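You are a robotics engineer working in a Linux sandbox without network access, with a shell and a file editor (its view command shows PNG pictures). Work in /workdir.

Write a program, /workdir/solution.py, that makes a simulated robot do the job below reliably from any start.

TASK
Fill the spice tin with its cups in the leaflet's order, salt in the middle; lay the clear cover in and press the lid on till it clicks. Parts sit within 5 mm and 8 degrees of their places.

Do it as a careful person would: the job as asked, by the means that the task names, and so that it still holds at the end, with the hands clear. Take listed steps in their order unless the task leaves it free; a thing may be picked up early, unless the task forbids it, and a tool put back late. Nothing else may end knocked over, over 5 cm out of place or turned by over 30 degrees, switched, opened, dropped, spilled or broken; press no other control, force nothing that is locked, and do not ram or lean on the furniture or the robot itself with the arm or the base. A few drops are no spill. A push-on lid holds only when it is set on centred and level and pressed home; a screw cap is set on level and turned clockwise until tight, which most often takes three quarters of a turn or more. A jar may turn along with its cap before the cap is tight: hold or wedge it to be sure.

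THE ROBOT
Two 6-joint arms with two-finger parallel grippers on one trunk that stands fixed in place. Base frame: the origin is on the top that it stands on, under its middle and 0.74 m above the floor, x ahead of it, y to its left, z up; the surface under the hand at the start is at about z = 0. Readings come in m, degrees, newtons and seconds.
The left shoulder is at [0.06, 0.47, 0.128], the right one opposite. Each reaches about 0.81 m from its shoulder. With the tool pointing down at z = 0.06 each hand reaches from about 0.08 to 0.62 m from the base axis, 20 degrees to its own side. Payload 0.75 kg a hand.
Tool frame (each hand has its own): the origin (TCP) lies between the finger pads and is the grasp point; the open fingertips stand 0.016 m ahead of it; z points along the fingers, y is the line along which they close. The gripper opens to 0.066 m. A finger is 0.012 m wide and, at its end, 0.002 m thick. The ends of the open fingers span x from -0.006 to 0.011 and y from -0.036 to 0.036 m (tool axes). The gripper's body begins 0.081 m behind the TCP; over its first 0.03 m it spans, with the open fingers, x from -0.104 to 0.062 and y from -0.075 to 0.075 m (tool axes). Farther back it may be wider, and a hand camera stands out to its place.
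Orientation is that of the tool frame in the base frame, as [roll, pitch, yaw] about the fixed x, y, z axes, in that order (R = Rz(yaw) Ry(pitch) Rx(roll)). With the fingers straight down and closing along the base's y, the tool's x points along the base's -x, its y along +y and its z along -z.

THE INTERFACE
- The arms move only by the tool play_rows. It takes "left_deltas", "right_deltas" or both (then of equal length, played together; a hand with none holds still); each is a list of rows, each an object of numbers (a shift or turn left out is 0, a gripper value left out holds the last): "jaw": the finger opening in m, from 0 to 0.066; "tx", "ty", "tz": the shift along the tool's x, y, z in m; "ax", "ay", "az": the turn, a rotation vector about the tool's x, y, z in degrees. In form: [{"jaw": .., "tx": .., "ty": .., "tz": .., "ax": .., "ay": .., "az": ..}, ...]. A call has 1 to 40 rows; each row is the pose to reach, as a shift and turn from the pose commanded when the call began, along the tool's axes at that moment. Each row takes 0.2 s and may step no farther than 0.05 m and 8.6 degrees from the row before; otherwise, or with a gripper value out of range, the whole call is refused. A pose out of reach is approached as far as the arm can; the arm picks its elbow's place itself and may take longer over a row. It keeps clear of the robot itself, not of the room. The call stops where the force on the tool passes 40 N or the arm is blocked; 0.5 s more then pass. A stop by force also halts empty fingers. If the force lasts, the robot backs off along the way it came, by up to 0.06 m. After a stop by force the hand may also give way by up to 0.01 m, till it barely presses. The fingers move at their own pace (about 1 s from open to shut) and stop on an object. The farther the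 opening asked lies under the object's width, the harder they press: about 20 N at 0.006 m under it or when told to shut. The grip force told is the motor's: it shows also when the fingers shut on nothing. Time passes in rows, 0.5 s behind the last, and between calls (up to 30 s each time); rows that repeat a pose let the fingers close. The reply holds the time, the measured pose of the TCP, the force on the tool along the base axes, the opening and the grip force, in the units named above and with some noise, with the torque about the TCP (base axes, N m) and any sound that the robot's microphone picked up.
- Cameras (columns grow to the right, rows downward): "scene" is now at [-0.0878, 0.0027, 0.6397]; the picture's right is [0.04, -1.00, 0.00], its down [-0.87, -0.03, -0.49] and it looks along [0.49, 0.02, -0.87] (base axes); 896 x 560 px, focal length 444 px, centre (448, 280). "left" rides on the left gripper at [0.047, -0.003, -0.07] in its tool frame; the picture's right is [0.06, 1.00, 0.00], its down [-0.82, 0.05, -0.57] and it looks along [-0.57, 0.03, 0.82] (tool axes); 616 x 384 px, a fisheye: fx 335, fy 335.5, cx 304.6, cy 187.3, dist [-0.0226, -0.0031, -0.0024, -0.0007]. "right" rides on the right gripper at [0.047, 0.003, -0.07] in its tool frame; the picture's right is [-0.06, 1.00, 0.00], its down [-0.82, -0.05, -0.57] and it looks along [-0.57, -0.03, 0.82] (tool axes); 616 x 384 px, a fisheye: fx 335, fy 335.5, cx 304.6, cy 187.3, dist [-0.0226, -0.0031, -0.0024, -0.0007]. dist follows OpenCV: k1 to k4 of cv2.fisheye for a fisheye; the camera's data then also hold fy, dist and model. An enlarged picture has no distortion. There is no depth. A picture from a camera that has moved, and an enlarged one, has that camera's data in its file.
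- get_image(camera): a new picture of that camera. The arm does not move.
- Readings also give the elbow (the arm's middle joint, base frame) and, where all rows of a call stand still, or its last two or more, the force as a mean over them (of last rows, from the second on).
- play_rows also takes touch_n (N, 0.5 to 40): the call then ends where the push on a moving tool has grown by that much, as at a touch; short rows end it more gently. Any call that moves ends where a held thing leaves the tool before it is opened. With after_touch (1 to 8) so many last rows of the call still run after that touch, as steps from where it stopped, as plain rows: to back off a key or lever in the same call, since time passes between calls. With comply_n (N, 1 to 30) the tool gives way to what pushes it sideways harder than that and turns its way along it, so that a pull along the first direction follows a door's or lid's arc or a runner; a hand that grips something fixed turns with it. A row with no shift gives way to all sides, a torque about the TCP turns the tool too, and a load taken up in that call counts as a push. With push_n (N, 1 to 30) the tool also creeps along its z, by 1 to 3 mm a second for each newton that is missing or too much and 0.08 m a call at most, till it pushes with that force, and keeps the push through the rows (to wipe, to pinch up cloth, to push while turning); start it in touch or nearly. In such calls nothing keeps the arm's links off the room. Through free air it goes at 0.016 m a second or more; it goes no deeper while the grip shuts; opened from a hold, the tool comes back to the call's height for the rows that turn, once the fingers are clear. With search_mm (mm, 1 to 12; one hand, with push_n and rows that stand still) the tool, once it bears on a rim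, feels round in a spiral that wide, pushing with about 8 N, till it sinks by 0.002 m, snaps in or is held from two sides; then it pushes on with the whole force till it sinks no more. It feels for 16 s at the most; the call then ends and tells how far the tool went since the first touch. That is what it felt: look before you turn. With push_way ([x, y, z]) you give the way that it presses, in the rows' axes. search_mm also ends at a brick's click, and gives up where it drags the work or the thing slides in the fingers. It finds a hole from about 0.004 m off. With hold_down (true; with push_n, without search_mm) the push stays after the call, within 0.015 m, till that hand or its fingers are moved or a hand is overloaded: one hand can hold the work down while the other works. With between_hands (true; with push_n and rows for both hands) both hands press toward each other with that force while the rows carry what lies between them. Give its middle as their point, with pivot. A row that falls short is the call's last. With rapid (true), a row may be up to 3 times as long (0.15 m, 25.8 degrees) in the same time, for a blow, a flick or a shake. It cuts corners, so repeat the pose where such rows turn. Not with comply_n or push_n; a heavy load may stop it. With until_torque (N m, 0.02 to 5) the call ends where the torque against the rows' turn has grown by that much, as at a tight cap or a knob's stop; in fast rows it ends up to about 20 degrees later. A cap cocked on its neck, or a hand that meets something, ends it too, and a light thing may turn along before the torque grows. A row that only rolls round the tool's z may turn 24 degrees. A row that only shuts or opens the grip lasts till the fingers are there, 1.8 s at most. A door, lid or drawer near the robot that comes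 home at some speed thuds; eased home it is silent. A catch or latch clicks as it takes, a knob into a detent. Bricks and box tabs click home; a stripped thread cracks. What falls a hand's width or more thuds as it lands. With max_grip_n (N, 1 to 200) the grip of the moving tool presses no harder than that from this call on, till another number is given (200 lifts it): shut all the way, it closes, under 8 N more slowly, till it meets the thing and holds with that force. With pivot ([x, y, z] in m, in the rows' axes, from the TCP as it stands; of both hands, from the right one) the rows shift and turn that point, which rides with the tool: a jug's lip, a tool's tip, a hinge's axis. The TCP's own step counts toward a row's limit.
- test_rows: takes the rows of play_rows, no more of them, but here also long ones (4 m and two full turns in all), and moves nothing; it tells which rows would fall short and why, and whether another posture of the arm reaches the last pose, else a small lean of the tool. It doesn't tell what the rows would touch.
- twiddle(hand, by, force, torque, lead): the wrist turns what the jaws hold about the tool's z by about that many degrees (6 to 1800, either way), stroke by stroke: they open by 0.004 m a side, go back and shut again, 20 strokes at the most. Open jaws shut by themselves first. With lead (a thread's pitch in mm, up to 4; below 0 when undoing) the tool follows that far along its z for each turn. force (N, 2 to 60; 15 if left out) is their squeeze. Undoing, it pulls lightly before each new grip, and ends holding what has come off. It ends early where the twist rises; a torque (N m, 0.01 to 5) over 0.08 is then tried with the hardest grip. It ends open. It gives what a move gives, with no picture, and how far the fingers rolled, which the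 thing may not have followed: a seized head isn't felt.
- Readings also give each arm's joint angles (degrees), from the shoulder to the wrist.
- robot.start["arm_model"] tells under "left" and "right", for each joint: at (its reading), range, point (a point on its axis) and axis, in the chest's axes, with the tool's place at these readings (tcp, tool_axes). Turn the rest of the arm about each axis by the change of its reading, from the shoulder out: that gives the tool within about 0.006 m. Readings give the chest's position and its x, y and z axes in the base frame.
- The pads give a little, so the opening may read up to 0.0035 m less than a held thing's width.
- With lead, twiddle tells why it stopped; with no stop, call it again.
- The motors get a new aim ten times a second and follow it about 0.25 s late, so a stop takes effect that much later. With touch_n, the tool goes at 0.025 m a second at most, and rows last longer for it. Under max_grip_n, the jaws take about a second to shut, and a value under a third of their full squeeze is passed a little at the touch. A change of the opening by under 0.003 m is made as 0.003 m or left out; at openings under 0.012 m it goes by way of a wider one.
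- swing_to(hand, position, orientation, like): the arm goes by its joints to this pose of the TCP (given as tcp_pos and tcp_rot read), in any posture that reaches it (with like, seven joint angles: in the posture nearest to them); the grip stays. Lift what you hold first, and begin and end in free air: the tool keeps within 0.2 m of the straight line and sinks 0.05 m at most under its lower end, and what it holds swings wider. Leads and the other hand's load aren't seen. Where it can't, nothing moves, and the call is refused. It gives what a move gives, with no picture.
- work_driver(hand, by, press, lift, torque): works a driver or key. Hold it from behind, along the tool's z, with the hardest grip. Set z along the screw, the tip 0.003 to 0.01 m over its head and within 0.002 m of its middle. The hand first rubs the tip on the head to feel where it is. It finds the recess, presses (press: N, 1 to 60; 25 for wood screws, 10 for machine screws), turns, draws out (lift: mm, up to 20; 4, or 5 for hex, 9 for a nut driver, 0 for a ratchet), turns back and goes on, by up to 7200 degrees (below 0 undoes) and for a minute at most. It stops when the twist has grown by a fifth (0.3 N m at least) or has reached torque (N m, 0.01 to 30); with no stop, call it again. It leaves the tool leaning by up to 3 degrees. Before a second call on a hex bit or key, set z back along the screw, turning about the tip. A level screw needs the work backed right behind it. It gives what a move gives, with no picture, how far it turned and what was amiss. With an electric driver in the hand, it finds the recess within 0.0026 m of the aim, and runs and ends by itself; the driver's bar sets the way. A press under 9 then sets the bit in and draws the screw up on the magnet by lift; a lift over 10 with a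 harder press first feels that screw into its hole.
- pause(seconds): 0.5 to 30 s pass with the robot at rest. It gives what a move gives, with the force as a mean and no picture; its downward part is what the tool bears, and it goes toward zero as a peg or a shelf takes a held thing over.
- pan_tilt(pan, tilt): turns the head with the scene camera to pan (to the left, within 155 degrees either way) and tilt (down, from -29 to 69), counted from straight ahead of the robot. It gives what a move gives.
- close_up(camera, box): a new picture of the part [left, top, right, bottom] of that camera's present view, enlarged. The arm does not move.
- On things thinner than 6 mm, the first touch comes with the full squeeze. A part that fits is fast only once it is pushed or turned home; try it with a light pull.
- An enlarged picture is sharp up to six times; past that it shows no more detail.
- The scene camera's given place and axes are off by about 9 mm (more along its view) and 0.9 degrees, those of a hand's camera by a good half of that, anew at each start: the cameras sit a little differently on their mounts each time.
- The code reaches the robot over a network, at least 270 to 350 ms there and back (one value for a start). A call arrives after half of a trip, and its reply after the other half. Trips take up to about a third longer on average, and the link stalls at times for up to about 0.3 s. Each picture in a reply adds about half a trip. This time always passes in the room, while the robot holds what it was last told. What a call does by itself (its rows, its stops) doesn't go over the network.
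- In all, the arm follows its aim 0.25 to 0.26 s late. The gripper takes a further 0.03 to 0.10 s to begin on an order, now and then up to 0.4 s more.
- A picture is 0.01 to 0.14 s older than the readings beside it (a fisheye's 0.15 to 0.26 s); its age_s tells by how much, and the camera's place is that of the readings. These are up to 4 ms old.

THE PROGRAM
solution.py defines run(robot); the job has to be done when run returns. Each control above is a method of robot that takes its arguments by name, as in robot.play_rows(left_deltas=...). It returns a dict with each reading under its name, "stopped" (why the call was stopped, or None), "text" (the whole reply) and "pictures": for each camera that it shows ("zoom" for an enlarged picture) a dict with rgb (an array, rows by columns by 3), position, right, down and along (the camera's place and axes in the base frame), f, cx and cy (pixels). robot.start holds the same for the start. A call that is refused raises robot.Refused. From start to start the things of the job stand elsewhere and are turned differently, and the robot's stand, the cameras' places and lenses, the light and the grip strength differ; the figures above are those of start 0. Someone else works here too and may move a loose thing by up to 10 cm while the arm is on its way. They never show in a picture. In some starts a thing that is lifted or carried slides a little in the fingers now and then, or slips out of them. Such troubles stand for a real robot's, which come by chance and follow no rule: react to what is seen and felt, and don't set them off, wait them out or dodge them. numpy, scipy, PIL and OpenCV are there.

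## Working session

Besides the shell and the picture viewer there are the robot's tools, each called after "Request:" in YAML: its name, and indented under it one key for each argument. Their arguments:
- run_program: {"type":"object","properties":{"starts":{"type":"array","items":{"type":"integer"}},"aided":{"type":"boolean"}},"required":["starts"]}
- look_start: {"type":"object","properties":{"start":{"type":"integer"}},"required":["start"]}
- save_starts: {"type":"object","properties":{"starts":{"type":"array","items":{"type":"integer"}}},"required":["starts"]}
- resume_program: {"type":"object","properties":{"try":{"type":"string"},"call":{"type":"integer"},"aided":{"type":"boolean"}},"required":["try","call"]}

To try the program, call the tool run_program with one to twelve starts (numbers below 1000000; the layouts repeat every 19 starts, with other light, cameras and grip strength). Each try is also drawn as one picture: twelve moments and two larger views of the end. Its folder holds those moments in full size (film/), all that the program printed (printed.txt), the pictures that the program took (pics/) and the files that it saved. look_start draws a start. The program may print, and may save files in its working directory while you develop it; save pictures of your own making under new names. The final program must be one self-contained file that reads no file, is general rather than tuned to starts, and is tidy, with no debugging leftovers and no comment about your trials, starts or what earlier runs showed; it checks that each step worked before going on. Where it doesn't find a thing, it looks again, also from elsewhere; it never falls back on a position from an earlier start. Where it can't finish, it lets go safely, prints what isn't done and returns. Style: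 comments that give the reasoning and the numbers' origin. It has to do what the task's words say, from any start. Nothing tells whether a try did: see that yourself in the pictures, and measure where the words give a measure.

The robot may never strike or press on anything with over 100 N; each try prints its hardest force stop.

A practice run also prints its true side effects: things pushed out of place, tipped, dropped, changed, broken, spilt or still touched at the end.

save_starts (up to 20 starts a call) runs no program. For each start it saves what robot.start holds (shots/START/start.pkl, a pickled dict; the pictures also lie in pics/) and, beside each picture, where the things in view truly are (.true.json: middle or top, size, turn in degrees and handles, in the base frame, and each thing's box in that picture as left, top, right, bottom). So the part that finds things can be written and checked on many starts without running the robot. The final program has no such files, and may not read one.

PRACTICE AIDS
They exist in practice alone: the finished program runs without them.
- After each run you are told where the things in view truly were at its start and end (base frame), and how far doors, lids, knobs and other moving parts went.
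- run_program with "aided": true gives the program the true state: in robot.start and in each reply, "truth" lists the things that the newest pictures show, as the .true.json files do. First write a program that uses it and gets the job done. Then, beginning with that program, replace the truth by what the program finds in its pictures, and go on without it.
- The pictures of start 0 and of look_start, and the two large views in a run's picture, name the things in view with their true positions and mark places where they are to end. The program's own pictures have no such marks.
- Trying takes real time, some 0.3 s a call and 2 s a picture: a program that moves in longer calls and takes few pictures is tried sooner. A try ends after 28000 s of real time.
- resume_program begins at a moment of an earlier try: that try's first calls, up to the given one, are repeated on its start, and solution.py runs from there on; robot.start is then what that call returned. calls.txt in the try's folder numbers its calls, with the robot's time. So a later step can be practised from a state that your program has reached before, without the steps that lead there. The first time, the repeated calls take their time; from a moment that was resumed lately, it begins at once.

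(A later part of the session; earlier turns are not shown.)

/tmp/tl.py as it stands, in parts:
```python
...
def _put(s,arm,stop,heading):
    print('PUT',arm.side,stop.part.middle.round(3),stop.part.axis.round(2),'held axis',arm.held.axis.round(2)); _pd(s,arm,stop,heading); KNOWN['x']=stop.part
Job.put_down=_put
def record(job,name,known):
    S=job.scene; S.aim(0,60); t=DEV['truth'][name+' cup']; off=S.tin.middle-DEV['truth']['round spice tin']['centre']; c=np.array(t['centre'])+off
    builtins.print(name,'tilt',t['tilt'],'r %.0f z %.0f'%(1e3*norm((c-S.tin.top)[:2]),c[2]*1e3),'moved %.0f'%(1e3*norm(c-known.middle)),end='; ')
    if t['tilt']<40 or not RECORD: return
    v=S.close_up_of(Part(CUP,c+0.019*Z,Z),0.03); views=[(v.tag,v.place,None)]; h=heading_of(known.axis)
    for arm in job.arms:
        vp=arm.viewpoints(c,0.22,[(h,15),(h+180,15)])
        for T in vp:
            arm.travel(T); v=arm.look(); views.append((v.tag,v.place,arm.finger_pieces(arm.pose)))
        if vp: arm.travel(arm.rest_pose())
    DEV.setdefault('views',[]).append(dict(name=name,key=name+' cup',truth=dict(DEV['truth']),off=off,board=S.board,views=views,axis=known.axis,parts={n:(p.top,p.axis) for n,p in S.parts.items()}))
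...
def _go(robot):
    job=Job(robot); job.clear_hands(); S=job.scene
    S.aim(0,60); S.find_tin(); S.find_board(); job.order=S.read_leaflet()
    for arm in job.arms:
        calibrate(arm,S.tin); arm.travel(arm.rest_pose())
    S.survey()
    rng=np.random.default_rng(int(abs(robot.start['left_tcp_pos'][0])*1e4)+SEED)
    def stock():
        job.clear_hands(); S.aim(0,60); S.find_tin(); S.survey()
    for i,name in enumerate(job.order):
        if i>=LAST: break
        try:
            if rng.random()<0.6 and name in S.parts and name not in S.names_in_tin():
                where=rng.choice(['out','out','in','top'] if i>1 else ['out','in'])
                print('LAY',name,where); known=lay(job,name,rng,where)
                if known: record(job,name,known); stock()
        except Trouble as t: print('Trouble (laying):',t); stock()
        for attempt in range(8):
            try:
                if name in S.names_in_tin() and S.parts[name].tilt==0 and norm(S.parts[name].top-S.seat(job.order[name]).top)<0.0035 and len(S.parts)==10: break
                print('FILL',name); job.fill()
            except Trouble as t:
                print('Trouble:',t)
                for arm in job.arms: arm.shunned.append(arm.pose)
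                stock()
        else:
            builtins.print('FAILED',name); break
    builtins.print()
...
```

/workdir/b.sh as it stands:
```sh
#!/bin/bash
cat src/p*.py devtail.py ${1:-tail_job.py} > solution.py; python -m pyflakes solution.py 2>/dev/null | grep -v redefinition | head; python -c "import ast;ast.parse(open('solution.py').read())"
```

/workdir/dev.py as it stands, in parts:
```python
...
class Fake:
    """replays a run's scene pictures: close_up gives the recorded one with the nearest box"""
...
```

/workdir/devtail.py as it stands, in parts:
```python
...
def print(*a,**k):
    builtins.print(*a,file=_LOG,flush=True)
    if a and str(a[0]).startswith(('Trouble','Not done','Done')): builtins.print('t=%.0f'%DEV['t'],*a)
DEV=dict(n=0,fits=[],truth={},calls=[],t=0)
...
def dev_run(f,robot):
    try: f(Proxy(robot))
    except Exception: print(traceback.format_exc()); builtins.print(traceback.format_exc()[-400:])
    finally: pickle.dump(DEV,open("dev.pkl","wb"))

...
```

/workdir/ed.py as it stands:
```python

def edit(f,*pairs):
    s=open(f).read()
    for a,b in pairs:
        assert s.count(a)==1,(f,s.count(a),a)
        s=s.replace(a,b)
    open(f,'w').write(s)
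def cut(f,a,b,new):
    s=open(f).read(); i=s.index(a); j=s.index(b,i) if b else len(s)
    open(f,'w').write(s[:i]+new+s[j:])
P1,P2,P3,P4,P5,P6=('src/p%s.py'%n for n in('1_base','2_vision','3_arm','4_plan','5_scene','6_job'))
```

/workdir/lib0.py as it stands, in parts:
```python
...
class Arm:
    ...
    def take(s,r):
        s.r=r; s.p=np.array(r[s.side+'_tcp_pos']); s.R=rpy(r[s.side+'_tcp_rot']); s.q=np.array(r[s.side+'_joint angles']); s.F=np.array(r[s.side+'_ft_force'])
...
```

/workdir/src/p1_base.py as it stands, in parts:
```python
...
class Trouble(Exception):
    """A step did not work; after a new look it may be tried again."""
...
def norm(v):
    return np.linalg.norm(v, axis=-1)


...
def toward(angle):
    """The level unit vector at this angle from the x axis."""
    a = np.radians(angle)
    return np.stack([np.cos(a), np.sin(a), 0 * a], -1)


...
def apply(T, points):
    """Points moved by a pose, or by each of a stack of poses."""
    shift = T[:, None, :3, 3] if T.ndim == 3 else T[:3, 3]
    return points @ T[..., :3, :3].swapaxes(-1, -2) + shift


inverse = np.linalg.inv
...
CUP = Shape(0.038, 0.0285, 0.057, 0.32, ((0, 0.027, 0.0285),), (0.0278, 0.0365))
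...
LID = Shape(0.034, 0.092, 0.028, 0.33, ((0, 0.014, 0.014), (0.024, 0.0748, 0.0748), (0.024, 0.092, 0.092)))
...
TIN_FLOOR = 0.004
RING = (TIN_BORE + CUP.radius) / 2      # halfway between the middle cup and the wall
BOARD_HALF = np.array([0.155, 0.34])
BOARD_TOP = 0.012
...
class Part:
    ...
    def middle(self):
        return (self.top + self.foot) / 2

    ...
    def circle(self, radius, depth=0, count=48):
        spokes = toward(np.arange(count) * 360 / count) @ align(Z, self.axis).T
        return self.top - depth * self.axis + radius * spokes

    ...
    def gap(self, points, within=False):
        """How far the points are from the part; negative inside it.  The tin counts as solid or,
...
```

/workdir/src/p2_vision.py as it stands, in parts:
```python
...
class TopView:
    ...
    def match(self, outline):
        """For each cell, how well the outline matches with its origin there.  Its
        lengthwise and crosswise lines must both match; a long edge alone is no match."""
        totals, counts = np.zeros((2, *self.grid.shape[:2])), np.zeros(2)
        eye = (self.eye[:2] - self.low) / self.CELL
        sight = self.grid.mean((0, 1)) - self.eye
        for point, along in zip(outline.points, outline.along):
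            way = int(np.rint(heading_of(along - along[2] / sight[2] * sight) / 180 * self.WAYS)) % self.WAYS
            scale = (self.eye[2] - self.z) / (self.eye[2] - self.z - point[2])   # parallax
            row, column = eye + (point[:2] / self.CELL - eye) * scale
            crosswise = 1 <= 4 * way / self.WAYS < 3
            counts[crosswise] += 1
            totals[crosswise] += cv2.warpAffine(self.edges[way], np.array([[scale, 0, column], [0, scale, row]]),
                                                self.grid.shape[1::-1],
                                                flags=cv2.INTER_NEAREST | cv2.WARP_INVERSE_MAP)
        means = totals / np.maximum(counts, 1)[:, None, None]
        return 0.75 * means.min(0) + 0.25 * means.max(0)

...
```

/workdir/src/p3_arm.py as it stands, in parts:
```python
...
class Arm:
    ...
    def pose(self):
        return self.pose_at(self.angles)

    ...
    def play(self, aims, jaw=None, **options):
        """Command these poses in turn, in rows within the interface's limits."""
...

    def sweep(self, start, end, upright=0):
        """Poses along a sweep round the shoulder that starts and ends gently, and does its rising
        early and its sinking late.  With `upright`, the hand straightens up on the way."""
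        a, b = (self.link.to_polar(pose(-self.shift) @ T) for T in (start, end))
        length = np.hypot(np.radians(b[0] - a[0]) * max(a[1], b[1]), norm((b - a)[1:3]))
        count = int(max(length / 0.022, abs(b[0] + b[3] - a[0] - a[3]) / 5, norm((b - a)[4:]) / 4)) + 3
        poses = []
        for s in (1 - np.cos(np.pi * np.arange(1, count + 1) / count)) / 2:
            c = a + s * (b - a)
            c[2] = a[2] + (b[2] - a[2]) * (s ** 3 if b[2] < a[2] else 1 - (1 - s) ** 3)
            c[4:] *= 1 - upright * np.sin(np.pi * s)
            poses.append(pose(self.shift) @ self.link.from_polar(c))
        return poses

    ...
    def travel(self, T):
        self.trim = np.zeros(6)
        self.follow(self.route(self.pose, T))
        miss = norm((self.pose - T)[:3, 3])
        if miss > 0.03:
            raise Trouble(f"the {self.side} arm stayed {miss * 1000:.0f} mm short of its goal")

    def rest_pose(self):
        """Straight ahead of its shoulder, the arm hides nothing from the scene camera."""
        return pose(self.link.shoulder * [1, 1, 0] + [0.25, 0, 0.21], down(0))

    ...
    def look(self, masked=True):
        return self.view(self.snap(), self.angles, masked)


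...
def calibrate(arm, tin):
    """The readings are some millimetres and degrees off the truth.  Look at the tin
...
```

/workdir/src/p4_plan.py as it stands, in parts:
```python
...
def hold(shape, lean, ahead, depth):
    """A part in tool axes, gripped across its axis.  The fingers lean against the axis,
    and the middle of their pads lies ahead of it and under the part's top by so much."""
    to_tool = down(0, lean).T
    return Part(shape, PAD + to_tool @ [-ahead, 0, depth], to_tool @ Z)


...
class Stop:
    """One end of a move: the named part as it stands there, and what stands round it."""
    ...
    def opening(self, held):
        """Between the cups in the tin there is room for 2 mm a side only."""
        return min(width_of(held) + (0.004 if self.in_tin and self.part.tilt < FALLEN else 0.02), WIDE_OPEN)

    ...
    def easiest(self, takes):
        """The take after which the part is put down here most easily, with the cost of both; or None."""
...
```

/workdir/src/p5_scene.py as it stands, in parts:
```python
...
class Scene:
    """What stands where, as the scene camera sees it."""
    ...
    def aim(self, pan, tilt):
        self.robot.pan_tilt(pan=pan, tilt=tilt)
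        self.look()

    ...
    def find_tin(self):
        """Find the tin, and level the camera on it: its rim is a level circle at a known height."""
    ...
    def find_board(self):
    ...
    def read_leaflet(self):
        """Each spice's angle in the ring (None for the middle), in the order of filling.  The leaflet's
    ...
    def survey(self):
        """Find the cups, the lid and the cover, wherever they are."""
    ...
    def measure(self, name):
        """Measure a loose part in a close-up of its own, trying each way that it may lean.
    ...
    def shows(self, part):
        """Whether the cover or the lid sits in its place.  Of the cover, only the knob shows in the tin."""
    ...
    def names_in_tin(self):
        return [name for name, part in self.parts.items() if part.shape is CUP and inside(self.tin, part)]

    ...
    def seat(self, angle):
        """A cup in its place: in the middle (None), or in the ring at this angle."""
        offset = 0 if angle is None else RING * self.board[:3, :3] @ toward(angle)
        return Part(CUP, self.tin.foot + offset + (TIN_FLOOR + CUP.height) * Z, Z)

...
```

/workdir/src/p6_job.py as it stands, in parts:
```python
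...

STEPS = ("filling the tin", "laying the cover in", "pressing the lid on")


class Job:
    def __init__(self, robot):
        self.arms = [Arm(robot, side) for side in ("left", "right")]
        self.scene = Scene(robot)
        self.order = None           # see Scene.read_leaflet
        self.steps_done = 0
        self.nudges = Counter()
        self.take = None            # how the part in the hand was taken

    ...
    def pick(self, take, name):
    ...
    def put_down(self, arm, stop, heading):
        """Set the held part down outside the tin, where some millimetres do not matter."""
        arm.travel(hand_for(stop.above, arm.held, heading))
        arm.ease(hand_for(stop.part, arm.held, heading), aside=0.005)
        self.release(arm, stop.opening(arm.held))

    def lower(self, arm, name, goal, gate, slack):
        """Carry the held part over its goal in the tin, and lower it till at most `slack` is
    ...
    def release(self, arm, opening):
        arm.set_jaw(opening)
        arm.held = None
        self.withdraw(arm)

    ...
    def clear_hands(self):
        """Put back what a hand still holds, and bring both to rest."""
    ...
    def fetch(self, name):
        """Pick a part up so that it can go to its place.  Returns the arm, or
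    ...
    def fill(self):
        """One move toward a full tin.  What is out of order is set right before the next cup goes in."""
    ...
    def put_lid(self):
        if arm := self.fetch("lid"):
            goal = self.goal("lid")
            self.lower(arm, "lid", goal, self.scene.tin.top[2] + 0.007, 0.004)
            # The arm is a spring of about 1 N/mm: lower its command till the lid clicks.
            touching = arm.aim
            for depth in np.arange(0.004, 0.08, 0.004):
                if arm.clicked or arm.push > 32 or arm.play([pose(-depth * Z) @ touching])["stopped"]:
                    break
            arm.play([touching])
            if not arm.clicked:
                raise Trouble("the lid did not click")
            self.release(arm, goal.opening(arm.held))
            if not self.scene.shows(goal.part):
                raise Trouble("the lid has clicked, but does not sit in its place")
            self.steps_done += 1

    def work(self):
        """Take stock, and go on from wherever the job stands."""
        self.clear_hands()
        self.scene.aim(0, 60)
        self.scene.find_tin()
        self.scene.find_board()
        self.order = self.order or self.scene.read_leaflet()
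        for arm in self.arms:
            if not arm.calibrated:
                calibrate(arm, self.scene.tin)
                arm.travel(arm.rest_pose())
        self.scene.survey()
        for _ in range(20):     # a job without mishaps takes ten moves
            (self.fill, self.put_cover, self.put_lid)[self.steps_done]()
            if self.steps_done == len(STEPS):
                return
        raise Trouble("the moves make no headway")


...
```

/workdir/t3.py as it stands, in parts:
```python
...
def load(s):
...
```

```bash
cd /workdir; python - <<'E'
from ed import *
edit(P2,("crosswise = 1 <= 4 * way / self.WAYS < 3","crosswise = int(1 <= 4 * way / self.WAYS < 3)"))
E
cat t20.py; cat > t22.py <<'E'
from dev import *
for r in sorted(glob.glob(sys.argv[1])):
    f=Fake(r); S=Scene(f); out=[]
    try:
        S.aim(0,60); S.find_tin(); S.find_board(); out.append(str(S.board[:2,3].round(3))); o=S.read_leaflet(); out.append(str(list(o.values())))
    except Trouble as t: out.append(str(t))
    print(r,*out,flush=True)
E
python t22.py 'runs/027*'
```

```text
from dev import *
import sys
def scene_of(c):
    S=Scene(None); S.parts={k:p for k,p in c['parts'].items() if k!=c['name']}; S.board=c['board']; return S
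if __name__=='__main__':
  rng=np.random.default_rng(0); out=[]
  C=[c for c in drop_cases(sys.argv[1])][int(sys.argv[2])::2]
  for c in C:
    S=scene_of(c); line=[]; t0=time.time(); res=[]
    for v in c['views']:
        F=S.fallen(v,c['name'],c['centre']+rng.uniform(-.02,.02,3)); res.append([(q,p.top,p.axis) for q,p in F])
        def e(p): return 'e%.0f a%.0f'%(1e3*norm(p.middle-c['centre']),min(between(p.axis,c['axis']),between(-p.axis,c['axis'])) if c['axis'] is not None else p.tilt-c['tilt'])
        line.append('q%.2f %s'%(F[0][0],e(F[0][1])) if F else '-')
    print(c['run'],c['name'][:4],'|'.join('%-15s'%l for l in line),'%.0fs'%((time.time()-t0)/len(line)),flush=True); out.append(res)
runs/027_start53 [ 0.355 -0.055] [None, np.int64(90), np.int64(30), np.int64(-30), np.int64(-90), np.int64(-150), np.int64(-210)]
runs/027_start54 [0.318 0.002] the leaflet was not read
runs/027_start55 [ 0.357 -0.06 ] the leaflet was not read
runs/027_start56 [ 0.35  -0.055] [None, np.int64(90), np.int64(30), np.int64(-30), np.int64(-90), np.int64(-150), np.int64(-210)]
runs/027_start57 [ 0.347 -0.014] [None, np.int64(90), np.int64(30), np.int64(-30), np.int64(-90), np.int64(-150), np.int64(-210)]
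runs/027_start58 [ 0.265 -0.01 ] the leaflet was not read
runs/027_start59 [0.353 0.042] the leaflet was not read
runs/027_start60 [ 0.376 -0.058] [None, np.int64(90), np.int64(30), np.int64(-30), np.int64(-90), np.int64(-150), np.int64(-210)]
runs/027_start61 [ 0.324 -0.005] the leaflet was not read
runs/027_start62 [ 0.362 -0.055] the leaflet was not read
runs/027_start63 [ 0.377 -0.016] [None, np.int64(90), np.int64(30), np.int64(-30), np.int64(-90), np.int64(-150), np.int64(-210)]
runs/027_start64 [ 0.365 -0.057] [None, np.int64(90), np.int64(30), np.int64(-30), np.int64(-90), np.int64(-150), np.int64(-210)]
```

```bash
cd /workdir; ./b.sh; (python t20.py 'runs/026*' 0 > /tmp/a0.txt 2>&1 &  python t20.py 'runs/026*' 1 > /tmp/a1.txt 2>&1; wait); cat /tmp/a0.txt /tmp/a1.txt
```

```text
47 turm q0.56 e5 a2    |q0.43 e38 a48  |q0.36 e8 a3    |q0.53 e4 a3    |q0.51 e39 a55   4s
47 pepp q0.65 e6 a1    |q0.51 e2 a1    |q0.48 e8 a2    |q0.41 e2 a4    |q0.55 e1 a1     4s
48 salt q0.47 e13 a1   |q0.32 e15 a6   |q0.51 e13 a1   |-              |q0.42 e11 a3    4s
49 oreg q0.40 e6 a2    |q0.40 e19 a2   |q0.49 e5 a3    |q0.49 e3 a0    |q0.59 e2 a1     4s
51 salt q0.62 e5 a13   |q0.51 e0 a12   |q0.47 e2 a13   |q0.59 e1 a12   |q0.57 e2 a13    4s
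52 pepp q0.54 e4 a1    |q0.54 e2 a2    |q0.51 e2 a1    |q0.56 e3 a2    |q0.48 e7 a5     4s
47 cumi q0.47 e8 a2    |q0.38 e17 a20  |q0.43 e3 a3    |q0.38 e3 a0    |q0.44 e8 a3     4s
47 cori q0.49 e5 a1    |q0.44 e2 a3    |q0.38 e5 a1    |q0.40 e5 a2    |q0.36 e5 a2     4s
49 salt q0.45 e5 a1    |q0.50 e1 a2    |q0.46 e2 a1    |q0.52 e3 a1    |q0.57 e5 a1     4s
50 salt q0.48 e5 a2    |q0.56 e2 a2    |q0.52 e2 a2    |q0.51 e2 a1    |q0.48 e1 a0     4s
52 salt q0.37 e20 a1   |q0.47 e4 a1    |q0.49 e4 a4    |q0.40 e6 a2    |q0.43 e3 a2     4s
52 cori q0.48 e8 a2    |q0.38 e2 a1    |q0.50 e2 a6    |q0.42 e3 a2    |q0.62 e1 a2     4s
```

Request:
run_program:
  starts: [54,55,58,59,60,61,62,65]
  aided: true

```text
start 54: the program ran to its end; ended at 585 s after 330 calls; force stops 0; side effects: none; picture: runs/028_start54/film.png
truly, at the start (base frame, m): round spice tin middle [0.27, -0.005, 0.043], turned -90.0 degrees; salt cup middle [0.143, -0.254, 0.026], turned 19.0 degrees; turmeric cup middle [0.117, 0.205, 0.019], turned 155.0 degrees; chilli cup middle [0.427, -0.005, 0.031], turned -90.0 degrees; oregano cup middle [0.145, -0.152, 0.027], turned -70.0 degrees; coriander cup middle [0.427, 0.083, 0.031], turned -90.0 degrees; peppercorn cup middle [0.198, 0.314, 0.031], turned 124.0 degrees; cumin cup middle [0.427, -0.093, 0.031], turned -90.0 degrees; clear cover middle [0.363, 0.227, 0.021], turned -90.0 degrees; spice tin lid middle [0.363, -0.237, 0.029], turned -90.0 degrees; dark wooden board middle [0.315, -0.005, 0.006], turned -90.0 degrees; spice tin leaflet middle [0.579, -0.069, 0.133], turned -91.0 degrees; red napkin middle [0.306, 0.485, 0.021], its own corners [[0.265, 0.505, 0.001], [0.291, 0.385, 0.003], [0.281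, 0.545, 0.03], [0.316, 0.573, 0.001]], 20% lying open
truly, at the end (base frame, m): round spice tin middle [0.27, -0.002, 0.043], turned -91.0 degrees; salt cup middle [0.27, -0.001, 0.035], turned -98.0 degrees; turmeric cup middle [0.321, -0.033, 0.035], turned -127.0 degrees; chilli cup middle [0.322, 0.027, 0.035], turned -115.0 degrees; oregano cup middle [0.268, 0.057, 0.035], turned -135.0 degrees; coriander cup middle [0.218, 0.027, 0.035], turned 15.0 degrees; peppercorn cup middle [0.219, -0.03, 0.035], turned 145.0 degrees; cumin cup middle [0.268, -0.061, 0.035], turned -160.0 degrees; clear cover middle [0.271, -0.003, 0.063], turned -90.0 degrees; spice tin lid middle [0.27, -0.002, 0.084], turned 49.0 degrees; red napkin middle [0.306, 0.485, 0.021], its own corners [[0.265, 0.505, 0.001], [0.291, 0.385, 0.003], [0.281, 0.545, 0.03], [0.316, 0.573, 0.001]], 20% lying open; red tape gun middle [0.109, 0.766, 0.029], turned 10.0 degrees
t=584 Done: the cups, the cover and the lid are in their places.

start 55: the program ran to its end; ended at 575 s after 337 calls; force stops 0; side effects: none; picture: runs/028_start55/film.png
truly, at the start (base frame, m): round spice tin middle [0.32, -0.055, 0.043], turned -90.0 degrees; salt cup middle [0.229, -0.359, 0.031], turned 87.0 degrees; turmeric cup middle [0.175, 0.045, 0.019], turned 143.0 degrees; chilli cup middle [0.477, -0.055, 0.031], turned -90.0 degrees; oregano cup middle [0.165, -0.095, 0.019], turned 11.0 degrees; coriander cup middle [0.477, 0.033, 0.031], turned -90.0 degrees; peppercorn cup middle [0.161, 0.148, 0.019], turned 65.0 degrees; cumin cup middle [0.477, -0.143, 0.031], turned -90.0 degrees; clear cover middle [0.333, 0.197, 0.021], turned 1.0 degrees; spice tin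 lid middle [0.413, -0.287, 0.029], turned -90.0 degrees; dark wooden board middle [0.365, -0.055, 0.006], turned -90.0 degrees; spice tin leaflet middle [0.632, -0.022, 0.133], turned -90.0 degrees; red napkin middle [0.356, 0.435, 0.021], its own corners [[0.315, 0.456, 0.001], [0.341, 0.335, 0.003], [0.331, 0.495, 0.03], [0.366, 0.523, 0.001]], 20% lying open
truly, at the end (base frame, m): round spice tin middle [0.322, -0.055, 0.043], turned -89.0 degrees; salt cup middle [0.322, -0.055, 0.035], turned 63.0 degrees; turmeric cup middle [0.374, -0.084, 0.035], turned -61.0 degrees; chilli cup middle [0.371, -0.025, 0.035], turned -151.0 degrees; oregano cup middle [0.321, 0.005, 0.035], turned -14.0 degrees; coriander cup middle [0.27, -0.026, 0.035], turned -15.0 degrees; peppercorn cup middle [0.271, -0.084, 0.035], turned 136.0 degrees; cumin cup middle [0.322, -0.115, 0.035], turned -154.0 degrees; clear cover middle [0.323, -0.055, 0.063], turned 31.0 degrees; spice tin lid middle [0.322, -0.055, 0.084], turned -55.0 degrees; red napkin middle [0.356, 0.435, 0.021], its own corners [[0.315, 0.456, 0.001], [0.341, 0.335, 0.003], [0.331, 0.495, 0.03], [0.366, 0.523, 0.001]], 20% lying open; red tape gun middle [0.159, 0.716, 0.029], turned 10.0 degrees
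t=239 Trouble: the turmeric is not where it was
t=574 Done: the cups, the cover and the lid are in their places.

start 58: the program ran to its end; ended at 605 s after 320 calls; force stops 0; side effects: none; picture: runs/028_start58/film.png
truly, at the start (base frame, m): round spice tin middle [0.22, -0.005, 0.043], turned -90.0 degrees; salt cup middle [0.061, -0.161, 0.019], turned 135.0 degrees; turmeric cup middle [0.135, 0.282, 0.031], turned 87.0 degrees; chilli cup middle [0.377, -0.005, 0.031], turned -90.0 degrees; oregano cup middle [0.095, -0.303, 0.027], turned -176.0 degrees; coriander cup middle [0.377, 0.083, 0.031], turned -90.0 degrees; peppercorn cup middle [0.064, 0.153, 0.019], turned 12.0 degrees; cumin cup middle [0.377, -0.093, 0.031], turned -90.0 degrees; clear cover middle [0.313, 0.227, 0.021], turned -90.0 degrees; spice tin lid middle [0.277, -0.298, 0.029], turned -92.0 degrees; spice tin leaflet middle [0.525, -0.005, 0.133], turned -90.0 degrees; dark wooden board middle [0.265, -0.005, 0.006], turned -90.0 degrees; red napkin middle [0.256, 0.485, 0.021], its own corners [[0.215, 0.505, 0.001], [0.241, 0.385, 0.003], [0.231, 0.545, 0.03], [0.266, 0.573, 0.001]], 20% lying open
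truly, at the end (base frame, m): round spice tin middle [0.221, -0.002, 0.043], turned -90.0 degrees; salt cup middle [0.218, 0.0, 0.035], turned 83.0 degrees; turmeric cup middle [0.271, -0.032, 0.035], turned -127.0 degrees; chilli cup middle [0.271, 0.027, 0.035], turned -16.0 degrees; oregano cup middle [0.22, 0.058, 0.035], turned 84.0 degrees; coriander cup middle [0.169, 0.029, 0.035], turned 65.0 degrees; peppercorn cup middle [0.169, -0.029, 0.035], turned -4.0 degrees; cumin cup middle [0.218, -0.059, 0.035], turned -130.0 degrees; clear cover middle [0.221, -0.003, 0.063], turned 0.0 degrees; spice tin lid middle [0.221, -0.002, 0.084], turned 53.0 degrees; red napkin middle [0.256, 0.485, 0.021], its own corners [[0.215, 0.505, 0.001], [0.241, 0.385, 0.003], [0.231, 0.545, 0.03], [0.266, 0.573, 0.001]], 20% lying open; red tape gun middle [0.059, 0.766, 0.029], turned 10.0 degrees
t=604 Done: the cups, the cover and the lid are in their places.

start 59: the program ran to its end; ended at 585 s after 341 calls; force stops 0; side effects: none; picture: runs/028_start59/film.png
truly, at the start (base frame, m): round spice tin middle [0.32, 0.045, 0.043], turned -90.0 degrees; salt cup middle [0.171, -0.2, 0.019], turned 16.0 degrees; turmeric cup middle [0.192, 0.328, 0.026], turned 36.0 degrees; chilli cup middle [0.474, 0.032, 0.031], turned 85.0 degrees; oregano cup middle [0.216, -0.112, 0.031], turned 53.0 degrees; coriander cup middle [0.477, 0.133, 0.031], turned -90.0 degrees; peppercorn cup middle [0.233, 0.22, 0.031], turned -14.0 degrees; cumin cup middle [0.477, -0.043, 0.031], turned -90.0 degrees; clear cover middle [0.413, 0.277, 0.021], turned -90.0 degrees; spice tin lid middle [0.413, -0.187, 0.029], turned -90.0 degrees; red napkin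 middle [0.356, 0.535, 0.021], its own corners [[0.315, 0.555, 0.001], [0.341, 0.435, 0.003], [0.331, 0.595, 0.03], [0.366, 0.623, 0.001]], 20% lying open
truly, at the end (base frame, m): round spice tin middle [0.321, 0.048, 0.043], turned -90.0 degrees; salt cup middle [0.321, 0.049, 0.035], turned -59.0 degrees; turmeric cup middle [0.37, 0.018, 0.035], turned 165.0 degrees; chilli cup middle [0.373, 0.077, 0.035], turned 146.0 degrees; oregano cup middle [0.32, 0.108, 0.035], turned 47.0 degrees; coriander cup middle [0.268, 0.076, 0.035], turned 19.0 degrees; peppercorn cup middle [0.269, 0.019, 0.035], turned -88.0 degrees; cumin cup middle [0.319, -0.011, 0.035], turned -130.0 degrees; clear cover middle [0.321, 0.047, 0.063], turned -99.0 degrees; spice tin lid middle [0.321, 0.048, 0.084], turned -31.0 degrees; red napkin middle [0.356, 0.535, 0.021], its own corners [[0.315, 0.555, 0.001], [0.341, 0.435, 0.003], [0.331, 0.595, 0.03], [0.366, 0.623, 0.001]], 20% lying open; red tape gun middle [0.159, 0.816, 0.029], turned 10.0 degrees
t=584 Done: the cups, the cover and the lid are in their places.

start 60: the program ran to its end; ended at 750 s after 447 calls; force stops 0; side effects: none; picture: runs/028_start60/film.png
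truly, at the start (base frame, m): round spice tin middle [0.32, -0.055, 0.043], turned -90.0 degrees; salt cup middle [0.172, -0.336, 0.019], turned 89.0 degrees; turmeric cup middle [0.163, 0.196, 0.019], turned 29.0 degrees; chilli cup middle [0.477, -0.055, 0.031], turned -90.0 degrees; oregano cup middle [0.22, -0.212, 0.031], turned 122.0 degrees; coriander cup middle [0.477, 0.033, 0.031], turned -90.0 degrees; peppercorn cup middle [0.163, 0.084, 0.019], turned 121.0 degrees; cumin cup middle [0.477, -0.143, 0.031], turned -90.0 degrees; clear cover middle [0.374, 0.21, 0.021], turned -171.0 degrees; spice tin lid middle [0.413, -0.287, 0.029], turned -90.0 degrees; dark wooden board middle [0.365, -0.055, 0.006], turned -90.0 degrees; spice tin leaflet middle [0.629, -0.069, 0.133], turned -90.0 degrees; red napkin middle [0.356, 0.435, 0.021], its own corners [[0.315, 0.455, 0.001], [0.341, 0.335, 0.003], [0.331, 0.495, 0.03], [0.366, 0.523, 0.001]], 20% lying open
truly, at the end (base frame, m): round spice tin middle [0.32, -0.056, 0.043], turned -89.0 degrees; salt cup middle [0.32, -0.055, 0.035], turned 74.0 degrees; turmeric cup middle [0.371, -0.085, 0.035], turned 80.0 degrees; chilli cup middle [0.37, -0.027, 0.035], turned -146.0 degrees; oregano cup middle [0.319, 0.003, 0.035], turned -157.0 degrees; coriander cup middle [0.272, -0.026, 0.035], turned -10.0 degrees; peppercorn cup middle [0.27, -0.087, 0.035], turned 173.0 degrees; cumin cup middle [0.322, -0.115, 0.035], turned -171.0 degrees; clear cover middle [0.321, -0.057, 0.063], turned -163.0 degrees; spice tin lid middle [0.32, -0.056, 0.084], turned -60.0 degrees; red napkin middle [0.356, 0.435, 0.021], its own corners [[0.315, 0.455, 0.001], [0.341, 0.335, 0.003], [0.331, 0.495, 0.03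], [0.366, 0.523, 0.001]], 20% lying open; red tape gun middle [0.159, 0.716, 0.029], turned 10.0 degrees
t=87 Trouble: the salt is not where it was
t=226 Trouble: the right arm was stopped in row 6 (right hand): the held thing left the tool; the commanded pose is now the measured one
t=372 Trouble: the right arm was stopped in row 5 (right hand): the held thing left the tool; the commanded pose is now the measured one
t=749 Done: the cups, the cover and the lid are in their places.

start 61: the program ran to its end; ended at 560 s after 329 calls; force stops 0; side effects: none; picture: runs/028_start61/film.png
truly, at the start (base frame, m): round spice tin middle [0.27, -0.005, 0.043], turned -90.0 degrees; salt cup middle [0.144, -0.311, 0.026], turned -161.0 degrees; turmeric cup middle [0.232, 0.189, 0.031], turned 174.0 degrees; chilli cup middle [0.427, -0.054, 0.031], turned -13.0 degrees; oregano cup middle [0.185, -0.224, 0.031], turned 89.0 degrees; coriander cup middle [0.427, 0.083, 0.031], turned -90.0 degrees; peppercorn cup middle [0.122, 0.247, 0.019], turned 33.0 degrees; cumin cup middle [0.4, -0.176, 0.031], turned -108.0 degrees; clear cover middle [0.363, 0.227, 0.021], turned -90.0 degrees; spice tin lid middle [0.342, -0.33, 0.029], turned -99.0 degrees; dark wooden board middle [0.315, -0.005, 0.006], turned -90.0 degrees; red napkin middle [0.306, 0.485, 0.021], its own corners [[0.265, 0.505, 0.001], [0.291, 0.385, 0.003], [0.281, 0.545, 0.03], [0.316, 0.573, 0.001]], 20% lying open; spice tin leaflet middle [0.575, -0.005, 0.133], turned -90.0 degrees
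truly, at the end (base frame, m): round spice tin middle [0.27, -0.005, 0.043], turned -90.0 degrees; salt cup middle [0.27, -0.007, 0.035], turned 152.0 degrees; turmeric cup middle [0.321, -0.036, 0.035], turned -151.0 degrees; chilli cup middle [0.323, 0.023, 0.035], turned -43.0 degrees; oregano cup middle [0.271, 0.054, 0.035], turned 164.0 degrees; coriander cup middle [0.22, 0.027, 0.035], turned 22.0 degrees; peppercorn cup middle [0.218, -0.033, 0.035], turned 83.0 degrees; cumin cup middle [0.27, -0.065, 0.035], turned -62.0 degrees; clear cover middle [0.271, -0.005, 0.063], turned -120.0 degrees; spice tin lid middle [0.27, -0.005, 0.084], turned 61.0 degrees; red napkin middle [0.306, 0.485, 0.021], its own corners [[0.265, 0.505, 0.001], [0.291, 0.385, 0.003], [0.281, 0.545, 0.03], [0.316, 0.573, 0.001]], 20% lying open; red tape gun middle [0.109, 0.766, 0.029], turned 10.0 degrees
t=391 Trouble: the coriander is not where it was
t=560 Done: the cups, the cover and the lid are in their places.

start 62: the program ran to its end; ended at 576 s after 331 calls; force stops 0; side effects: none; picture: runs/028_start62/film.png
truly, at the start (base frame, m): round spice tin middle [0.32, -0.055, 0.043], turned -90.0 degrees; salt cup middle [0.178, -0.345, 0.019], turned 102.0 degrees; turmeric cup middle [0.214, 0.249, 0.031], turned 5.0 degrees; chilli cup middle [0.477, -0.055, 0.031], turned -90.0 degrees; oregano cup middle [0.191, -0.209, 0.026], turned -108.0 degrees; coriander cup middle [0.477, 0.033, 0.031], turned -90.0 degrees; peppercorn cup middle [0.262, 0.135, 0.031], turned 22.0 degrees; cumin cup middle [0.477, -0.143, 0.031], turned -90.0 degrees; clear cover middle [0.413, 0.177, 0.021], turned -90.0 degrees; spice tin lid middle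 [0.413, -0.287, 0.029], turned -90.0 degrees; dark wooden board middle [0.365, -0.055, 0.006], turned -90.0 degrees; spice tin leaflet middle [0.625, -0.055, 0.133], turned -90.0 degrees; red napkin middle [0.356, 0.435, 0.021], its own corners [[0.315, 0.456, 0.001], [0.341, 0.335, 0.003], [0.331, 0.495, 0.03], [0.366, 0.523, 0.001]], 20% lying open
truly, at the end (base frame, m): round spice tin middle [0.32, -0.054, 0.043], turned -90.0 degrees; salt cup middle [0.321, -0.054, 0.035], turned 62.0 degrees; turmeric cup middle [0.37, -0.085, 0.035], turned 64.0 degrees; chilli cup middle [0.372, -0.024, 0.035], turned -150.0 degrees; oregano cup middle [0.32, 0.005, 0.035], turned -147.0 degrees; coriander cup middle [0.267, -0.026, 0.035], turned -11.0 degrees; peppercorn cup middle [0.269, -0.085, 0.035], turned 116.0 degrees; cumin cup middle [0.318, -0.113, 0.035], turned -142.0 degrees; clear cover middle [0.322, -0.053, 0.063], turned -150.0 degrees; spice tin lid middle [0.32, -0.054, 0.084], turned -55.0 degrees; red napkin middle [0.356, 0.435, 0.021], its own corners [[0.315, 0.456, 0.001], [0.341, 0.335, 0.003], [0.331, 0.495, 0.03], [0.366, 0.523, 0.001]], 20% lying open; red tape gun middle [0.159, 0.716, 0.029], turned 10.0 degrees
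t=141 Trouble: the oregano is not where it was
t=575 Done: the cups, the cover and the lid are in their places.

start 65: the program ran to its end; ended at 662 s after 393 calls; force stops 0; side effects: none; picture: runs/028_start65/film.png
truly, at the start (base frame, m): round spice tin middle [0.316, -0.058, 0.043], turned -90.0 degrees; salt cup middle [0.238, -0.335, 0.031], turned -77.0 degrees; turmeric cup middle [0.265, 0.114, 0.031], turned -107.0 degrees; chilli cup middle [0.473, -0.059, 0.031], turned -90.0 degrees; oregano cup middle [0.255, -0.21, 0.031], turned -90.0 degrees; coriander cup middle [0.474, 0.029, 0.031], turned -90.0 degrees; peppercorn cup middle [0.169, 0.096, 0.019], turned 32.0 degrees; cumin cup middle [0.473, -0.147, 0.031], turned -90.0 degrees; clear cover middle [0.411, 0.173, 0.021], turned -90.0 degrees; spice tin lid middle [0.435, -0.387, 0.028], turned -97.0 degrees; dark wooden board middle [0.361, -0.059, 0.006], turned -90.0 degrees; red napkin middle [0.356, 0.435, 0.021], its own corners [[0.315, 0.456, 0.001], [0.341, 0.335, 0.003], [0.331, 0.495, 0.03], [0.366, 0.523, 0.001]], 20% lying open; spice tin leaflet middle [0.625, -0.055, 0.133], turned -90.0 degrees
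truly, at the end (base frame, m): round spice tin middle [0.316, -0.057, 0.043], turned -91.0 degrees; salt cup middle [0.315, -0.058, 0.035], turned -107.0 degrees; turmeric cup middle [0.367, -0.087, 0.035], turned -67.0 degrees; chilli cup middle [0.369, -0.03, 0.035], turned -95.0 degrees; oregano cup middle [0.319, 0.002, 0.035], turned -14.0 degrees; coriander cup middle [0.264, -0.028, 0.035], turned 14.0 degrees; peppercorn cup middle [0.266, -0.089, 0.035], turned 92.0 degrees; cumin cup middle [0.315, -0.117, 0.035], turned -155.0 degrees; clear cover middle [0.316, -0.058, 0.063], turned -65.0 degrees; spice tin lid middle [0.316, -0.057, 0.084], turned -46.0 degrees; red napkin middle [0.356, 0.435, 0.021], its own corners [[0.315, 0.456, 0.001], [0.341, 0.335, 0.003], [0.331, 0.495, 0.03], [0.366, 0.523, 0.001]], 20% lying open; red tape gun middle [0.159, 0.716, 0.029], turned 10.0 degrees
t=184 Trouble: the chilli is not where it was
t=476 Trouble: the right arm was stopped in row 7 (right hand): the held thing left the tool; the commanded pose is now the measured one
t=661 Done: the cups, the cover and the lid are in their places.
```

```bash
cd /workdir; ls runs/028_start58; cat > t23.py <<'E'
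from dev import *
ORDER = {"salt": None, "oregano": 90, "chilli": 30, "turmeric": -30, "cumin": -90, "peppercorn": -150, "coriander": 150}
for r in sorted(sum((glob.glob(p) for p in sys.argv[1:]),[])):
    D=pickle.load(open(r+'/dev.pkl','rb')); T=D['truth']
    if D['t']<300: continue
    tin=T['round spice tin']; c=np.array(tin['centre']); out=[]
    for n,a in ORDER.items():
        p=np.array(T[n+' cup']['centre']); g=c+(0 if a is None else RING*toward(a+tin['yaw']+90)); out.append('%4.1f'%(norm((p-g)[:2])*1e3))
    print(r,tin['yaw'],*out,'| cover %.1f'%(norm((np.array(T['clear cover']['centre'])-c)[:2])*1e3))
E
python t23.py 'runs/025*' 'runs/027*' 'runs/028*'; grep -h "TRUE\|SEEN\|Trouble" runs/028_start58/log.txt | cut -c1-260
```

```text
calls.txt
dev.pkl
film
film.png
log.txt
pics
printed.txt
solution.py
runs/025_start39 -89.0  2.2  3.8  1.7  0.9  1.3  0.7  1.6 | cover 1.4
runs/025_start40 -90.0  1.0  0.7  1.2  1.7  2.0  1.3  1.3 | cover 1.4
runs/025_start41 -89.0  1.4  1.3  0.4  2.6  2.0  2.8  1.7 | cover 0.0
runs/025_start42 -90.0  0.0  1.3  0.4  0.7  1.6  1.2  0.7 | cover 0.0
runs/025_start43 -92.0  0.0  3.0  0.6  2.0  2.0  2.2  3.0 | cover 1.0
runs/025_start44 -87.0  0.0  0.4  1.1  2.7  2.1  1.3  1.5 | cover 0.0
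runs/025_start45 -93.0  1.0  1.7  1.7  1.1  2.0  1.8  1.3 | cover 1.4
runs/025_start46 -91.0  3.0  1.2  2.0  1.8  3.3  1.7  1.7 | cover 0.0
runs/027_start53 -90.0  1.4  1.3  1.9  2.5  3.1  2.6  1.7 | cover 0.0
runs/027_start56 -90.0  0.0  3.1  1.1  0.7  2.4  1.2  1.2 | cover 1.0
runs/027_start57 -90.0  1.0  2.6  1.8  2.8  1.6  2.0  1.8 | cover 1.4
runs/027_start60 -90.0 343.7 237.8 110.1 349.0 159.7 199.0 216.0 | cover 270.4
runs/027_start63 -90.0  1.0  2.1  0.7  0.7  2.4  1.2  1.2 | cover 0.0
runs/027_start64 -90.0  1.0  0.3  1.3  1.1  2.4  0.4  1.2 | cover 1.0
runs/028_start54 -91.0  1.0  3.0  0.9  1.0  1.0  0.6  2.1 | cover 1.4
runs/028_start55 -89.0  0.0  1.3  1.3  0.9  1.7  1.4  0.9 | cover 1.0
runs/028_start58 -90.0  3.6  1.6  0.9  1.1  3.4  2.6  2.0 | cover 1.0
runs/028_start59 -90.0  1.0  1.6  1.2  1.9  2.0  1.2  2.6 | cover 1.0
runs/028_start60 -89.0  1.0  0.3  1.3  0.6  1.0  0.8  3.7 | cover 1.4
runs/028_start61 -90.0  2.0  1.0  2.6  1.7  1.3  1.8  2.8 | cover 1.0
runs/028_start62 -90.0  1.0  0.3  1.3  1.8  2.0  1.7  2.6 | cover 2.2
runs/028_start65 -91.0  1.4  2.0  2.2  0.7  1.3  3.8  2.1 | cover 1.0
   TRUE tin [ 0.22  -0.005  0.043] | salt r2 a153.4 z35 t0
   SEEN salt r2.7 a149.3 z54.0 t0
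   TRUE tin [ 0.22  -0.002  0.043] | salt r3 a135.0 z35 t0 | oreg r60 a91.0 z35 t0
   SEEN salt r2.7 a150.0 z54.0 t0 | oreg r60.2 a90.5 z54.0 t0
   TRUE tin [ 0.22  -0.002  0.043] | salt r3 a135.0 z35 t0 | chil r58 a30.1 z35 t0 | oreg r60 a91.0 z35 t0
   SEEN salt r2.7 a149.2 z54.0 t0 | oreg r60.1 a90.5 z54.0 t0 | chil r58.2 a29.7 z54.0 t0
   TRUE tin [ 0.22  -0.002  0.043] | salt r3 a135.0 z35 t0 | turm r59 a-31.8 z35 t0 | chil r58 a30.1 z35 t0 | oreg r60 a91.0 z35 t0
   SEEN salt r2.7 a149.7 z54.0 t0 | oreg r60.1 a90.6 z54.0 t0 | chil r58.2 a29.8 z54.0 t0 | turm r59.6 a-32.5 z54.0 t0
   TRUE tin [ 0.22  -0.002  0.043] | salt r2 a153.4 z35 t0 | turm r59 a-31.8 z35 t0 | chil r58 a30.1 z35 t0 | oreg r59 a91.0 z35 t0 | cumi r58 a-92.0 z35 t0
   SEEN salt r2.7 a149.9 z54.0 t0 | oreg r60.1 a90.7 z54.0 t0 | chil r58.1 a29.9 z54.0 t0 | turm r59.3 a-32.0 z54.0 t0 | cumi r58.5 a-93.1 z54.0 t0
   TRUE tin [ 0.22  -0.002  0.043] | salt r2 a153.4 z35 t0 | turm r59 a-31.8 z35 t0 | chil r58 a30.1 z35 t0 | oreg r59 a91.0 z35 t0 | pepp r58 a-151.2 z35 t0 | cumi r58 a-92.0 z35 t0
   SEEN salt r2.7 a150.2 z54.0 t0 | oreg r60.1 a90.7 z54.0 t0 | chil r58.1 a29.9 z54.0 t0 | turm r59.3 a-32.0 z54.0 t0 | cumi r58.5 a-93.1 z54.0 t0 | pepp r59.2 a-152.4 z54.0 t0
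   TRUE tin [ 0.22  -0.002  0.043] | salt r2 a153.4 z35 t0 | turm r59 a-31.8 z35 t0 | chil r58 a30.1 z35 t0 | oreg r59 a91.0 z35 t0 | cori r60 a150.0 z35 t0 | pepp r58 a-151.2 z35 t0 | cumi r58 a-92.0 z35 t0
   SEEN salt r2.8 a150.5 z54.0 t0 | oreg r60.1 a90.8 z54.0 t0 | chil r58.1 a30.0 z54.0 t0 | turm r59.3 a-32.0 z54.0 t0 | cumi r58.4 a-93.1 z54.0 t0 | pepp r59.2 a-152.5 z54.0 t0 | cori r60.7 a149.5 z54.0 t0
```

```bash
cd /workdir; python - <<'E'
from ed import *
edit(P6,("""        self.steps_done = 0
        self.nudges""","""        self.steps_done = 0
        self.clicked = False        # whether the lid has
        self.nudges"""),
("""        if arm := self.fetch("lid"):
            goal = self.goal("lid")
            self.lower(arm, "lid", goal, self.scene.tin.top[2] + 0.007, 0.004)
            # The arm is a spring of about 1 N/mm: lower its command till the lid clicks.
            touching = arm.aim
            for depth in np.arange(0.004, 0.08, 0.004):
                if arm.clicked or arm.push > 32 or arm.play([pose(-depth * Z) @ touching])["stopped"]:
                    break
            arm.play([touching])
            if not arm.clicked:
                raise Trouble("the lid did not click")
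            self.release(arm, goal.opening(arm.held))
            if not self.scene.shows(goal.part):
                raise Trouble("the lid has clicked, but does not sit in its place")
            self.steps_done += 1
""","""        if self.clicked:    # it is fast now; to take it again would lift the tin
            if not self.scene.shows(self.goal("lid").part):
                raise Trouble("the lid has clicked, but is not seen in its place")
            self.steps_done += 1
        elif arm := self.fetch("lid"):
            goal = self.goal("lid")
            try:
                self.lower(arm, "lid", goal, self.scene.tin.top[2] + 0.007, 0.004)
                arm.press(32)       # push fits go home under 30 N at the most
            finally:
                self.clicked = arm.clicked
                if self.clicked:
                    self.release(arm, goal.opening(goal.part))
            if not self.clicked:
                raise Trouble("the lid did not click")

    def take_stock(self):
        \"\"\"Find the tin, the board and the leaflet; where that fails, with the head turned a little otherwise.\"\"\"
        for pan, tilt in HEAD_AIMS:
            self.scene.aim(pan, tilt)
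            try:
                self.scene.find_tin()
                self.scene.find_board()
                self.order = self.order or self.scene.read_leaflet()
                return
            except Trouble:
                if (pan, tilt) == HEAD_AIMS[-1]:
                    raise
"""),
("""        self.scene.aim(0, 60)
        self.scene.find_tin()
        self.scene.find_board()
        self.order = self.order or self.scene.read_leaflet()
        for arm in self.arms:
            if not arm.cal""","""        self.take_stock()
        for arm in self.arms:
            if not arm.cal"""),
("""STEPS = ("filling the tin", "laying the cover in", "pressing the lid on")
""","""STEPS = ("filling the tin", "laying the cover in", "pressing the lid on")
HEAD_AIMS = ((0, 60), (0, 54), (8, 57), (-8, 57))       # pan and tilt; each shows all that the arms can reach
"""),
("self.release(arm, goal.opening(goal.part))","self.release(arm, LID.grip_width + 0.02)"),
)
edit(P3,("""    def sweep(self, start""","""    def press(self, force):
        \"\"\"Press down till something clicks, or with this force.  The arm is a spring
        of about 1 N/mm, so its command is lowered bit by bit, and then taken back.\"\"\"
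        touching = self.aim
        for depth in np.arange(0.004, 0.08, 0.004):
            if self.clicked or self.push > force or self.play([pose(-depth * Z) @ touching])["stopped"]:
                break
        self.play([touching])

    def sweep(self, start"""))
E
cat > tail_lay.py <<'E'
KNOWN={}
_mf=Job.mouth_first
def _mouth(self,cup,views):
    r=_mf(self,cup,views)
    best=min(KNOWN.values(),key=lambda k:norm(k.middle-cup.middle)) if KNOWN else cup
    builtins.print('mouth %s %.0fmm'%('ok' if r.axis@best.axis>0 else 'WRONG',1e3*norm(r.middle-best.middle)),end='; ')
    print('MOUTH found',r.middle.round(3),r.axis.round(2),'known',best.middle.round(3),best.axis.round(2),'views',len(views))
    return r
Job.mouth_first=_mouth
_pd=Job.put_down
def _put(s,arm,stop,heading):
    print('PUT',arm.side,stop.part.middle.round(3),stop.part.axis.round(2),'held axis',arm.held.axis.round(2)); _pd(s,arm,stop,heading); KNOWN['x']=stop.part
Job.put_down=_put
def record(job,name,known):
    S=job.scene; S.aim(0,60); t=DEV['truth'][name+' cup']; off=S.tin.middle-DEV['truth']['round spice tin']['centre']; c=np.array(t['centre'])+off
    builtins.print('\n',name,'t%.0f tilt'%DEV['t'],t['tilt'],'r %.0f z %.0f'%(1e3*norm((c-S.tin.top)[:2]),c[2]*1e3),'moved %.0f'%(1e3*norm(c-known.middle)),end='; ')
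def lay(job,name,rng,where):
    S=job.scene; S.measure(name); S.earlier=S.look(); part=S.parts[name]; home=part.middle
    takes=Stop(S,name,part).takes(job.arms,[(hold(CUP,l,0.003*np.sign(l),0.019),0) for l in (35,45,55,-45,-55)])
    for _ in range(400):
        ax=toward(rng.uniform(0,360))
        if where=='out':
            c=home+rng.uniform(0,1)*(S.tin.top-home)+rng.normal(0,0.06,3)
            x,y,_=apply(inverse(S.board),c); c[2]=CUP.radius+BOARD_TOP*(abs(x)<BOARD_HALF[0])*(abs(y)<BOARD_HALF[1])+0.001
            if norm((c-S.tin.top)[:2])<0.1 or x>0.125 or abs(abs(x)-BOARD_HALF[0])<0.03 or abs(abs(y)-BOARD_HALF[1])<0.03: continue
        else:
            c=S.tin.top+rng.uniform(0,0.055)*toward(rng.uniform(0,360)); c[2]=BOARD_TOP+TIN_FLOOR+CUP.radius+0.003+CUP.height*(where!='in')
            if where!='in' and min([9]+[norm((S.parts[n].top-c)[:2]) for n in S.names_in_tin()])>0.035: continue
        lying=Part(CUP,c+ax*0.019,ax); pts=np.vstack([lying.circle(0.028,d) for d in (0,0.019,0.038)])
        if not all(o.gap(pts,n=='tin' and where!='out').min()>0.002 for n,o in S.parts.items() if n!=name): continue
        stop=Stop(S,name,lying); take=stop.easiest(takes)
        if take and take.cost<16:
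            job.pick(take,name); job.put_down(take.arm,stop,stop.best(take.arm,take.held)[1]); return lying
def _go(robot):
    job=Job(robot); job.clear_hands(); S=job.scene
    job.take_stock()
    for arm in job.arms:
        calibrate(arm,S.tin); arm.travel(arm.rest_pose())
    S.survey()
    rng=np.random.default_rng(int(abs(robot.start['left_tcp_pos'][0])*1e4)+SEED)
    def stock():
        job.clear_hands(); job.take_stock(); S.survey()
    for i,name in enumerate(job.order):
        if i>=LAST: break
        try:
            if rng.random()<0.6 and name in S.parts and name not in S.names_in_tin():
                where=rng.choice(['out','out','in','top'] if i>1 else ['out','in'])
                print('LAY',name,where); known=lay(job,name,rng,where)
                if known: record(job,name,known); stock()
        except Trouble as t: print('Trouble (laying):',t); stock()
        for attempt in range(8):
            try:
                if name in S.names_in_tin() and S.parts[name].tilt==0 and norm(S.parts[name].top-S.seat(job.order[name]).top)<0.0035 and len(S.parts)==10: break
                print('FILL',name); job.fill()
            except Trouble as t:
                print('Trouble:',t)
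                for arm in job.arms: arm.shunned.append(arm.pose)
                stock()
        else:
            builtins.print('FAILED',name); break
    builtins.print()
def run(robot): dev_run(_go,robot)
E
(echo "SEED=0; LAST=7"; cat tail_lay.py) > /tmp/tl.py; ./b.sh /tmp/tl.py
```

```text
(no output)
```

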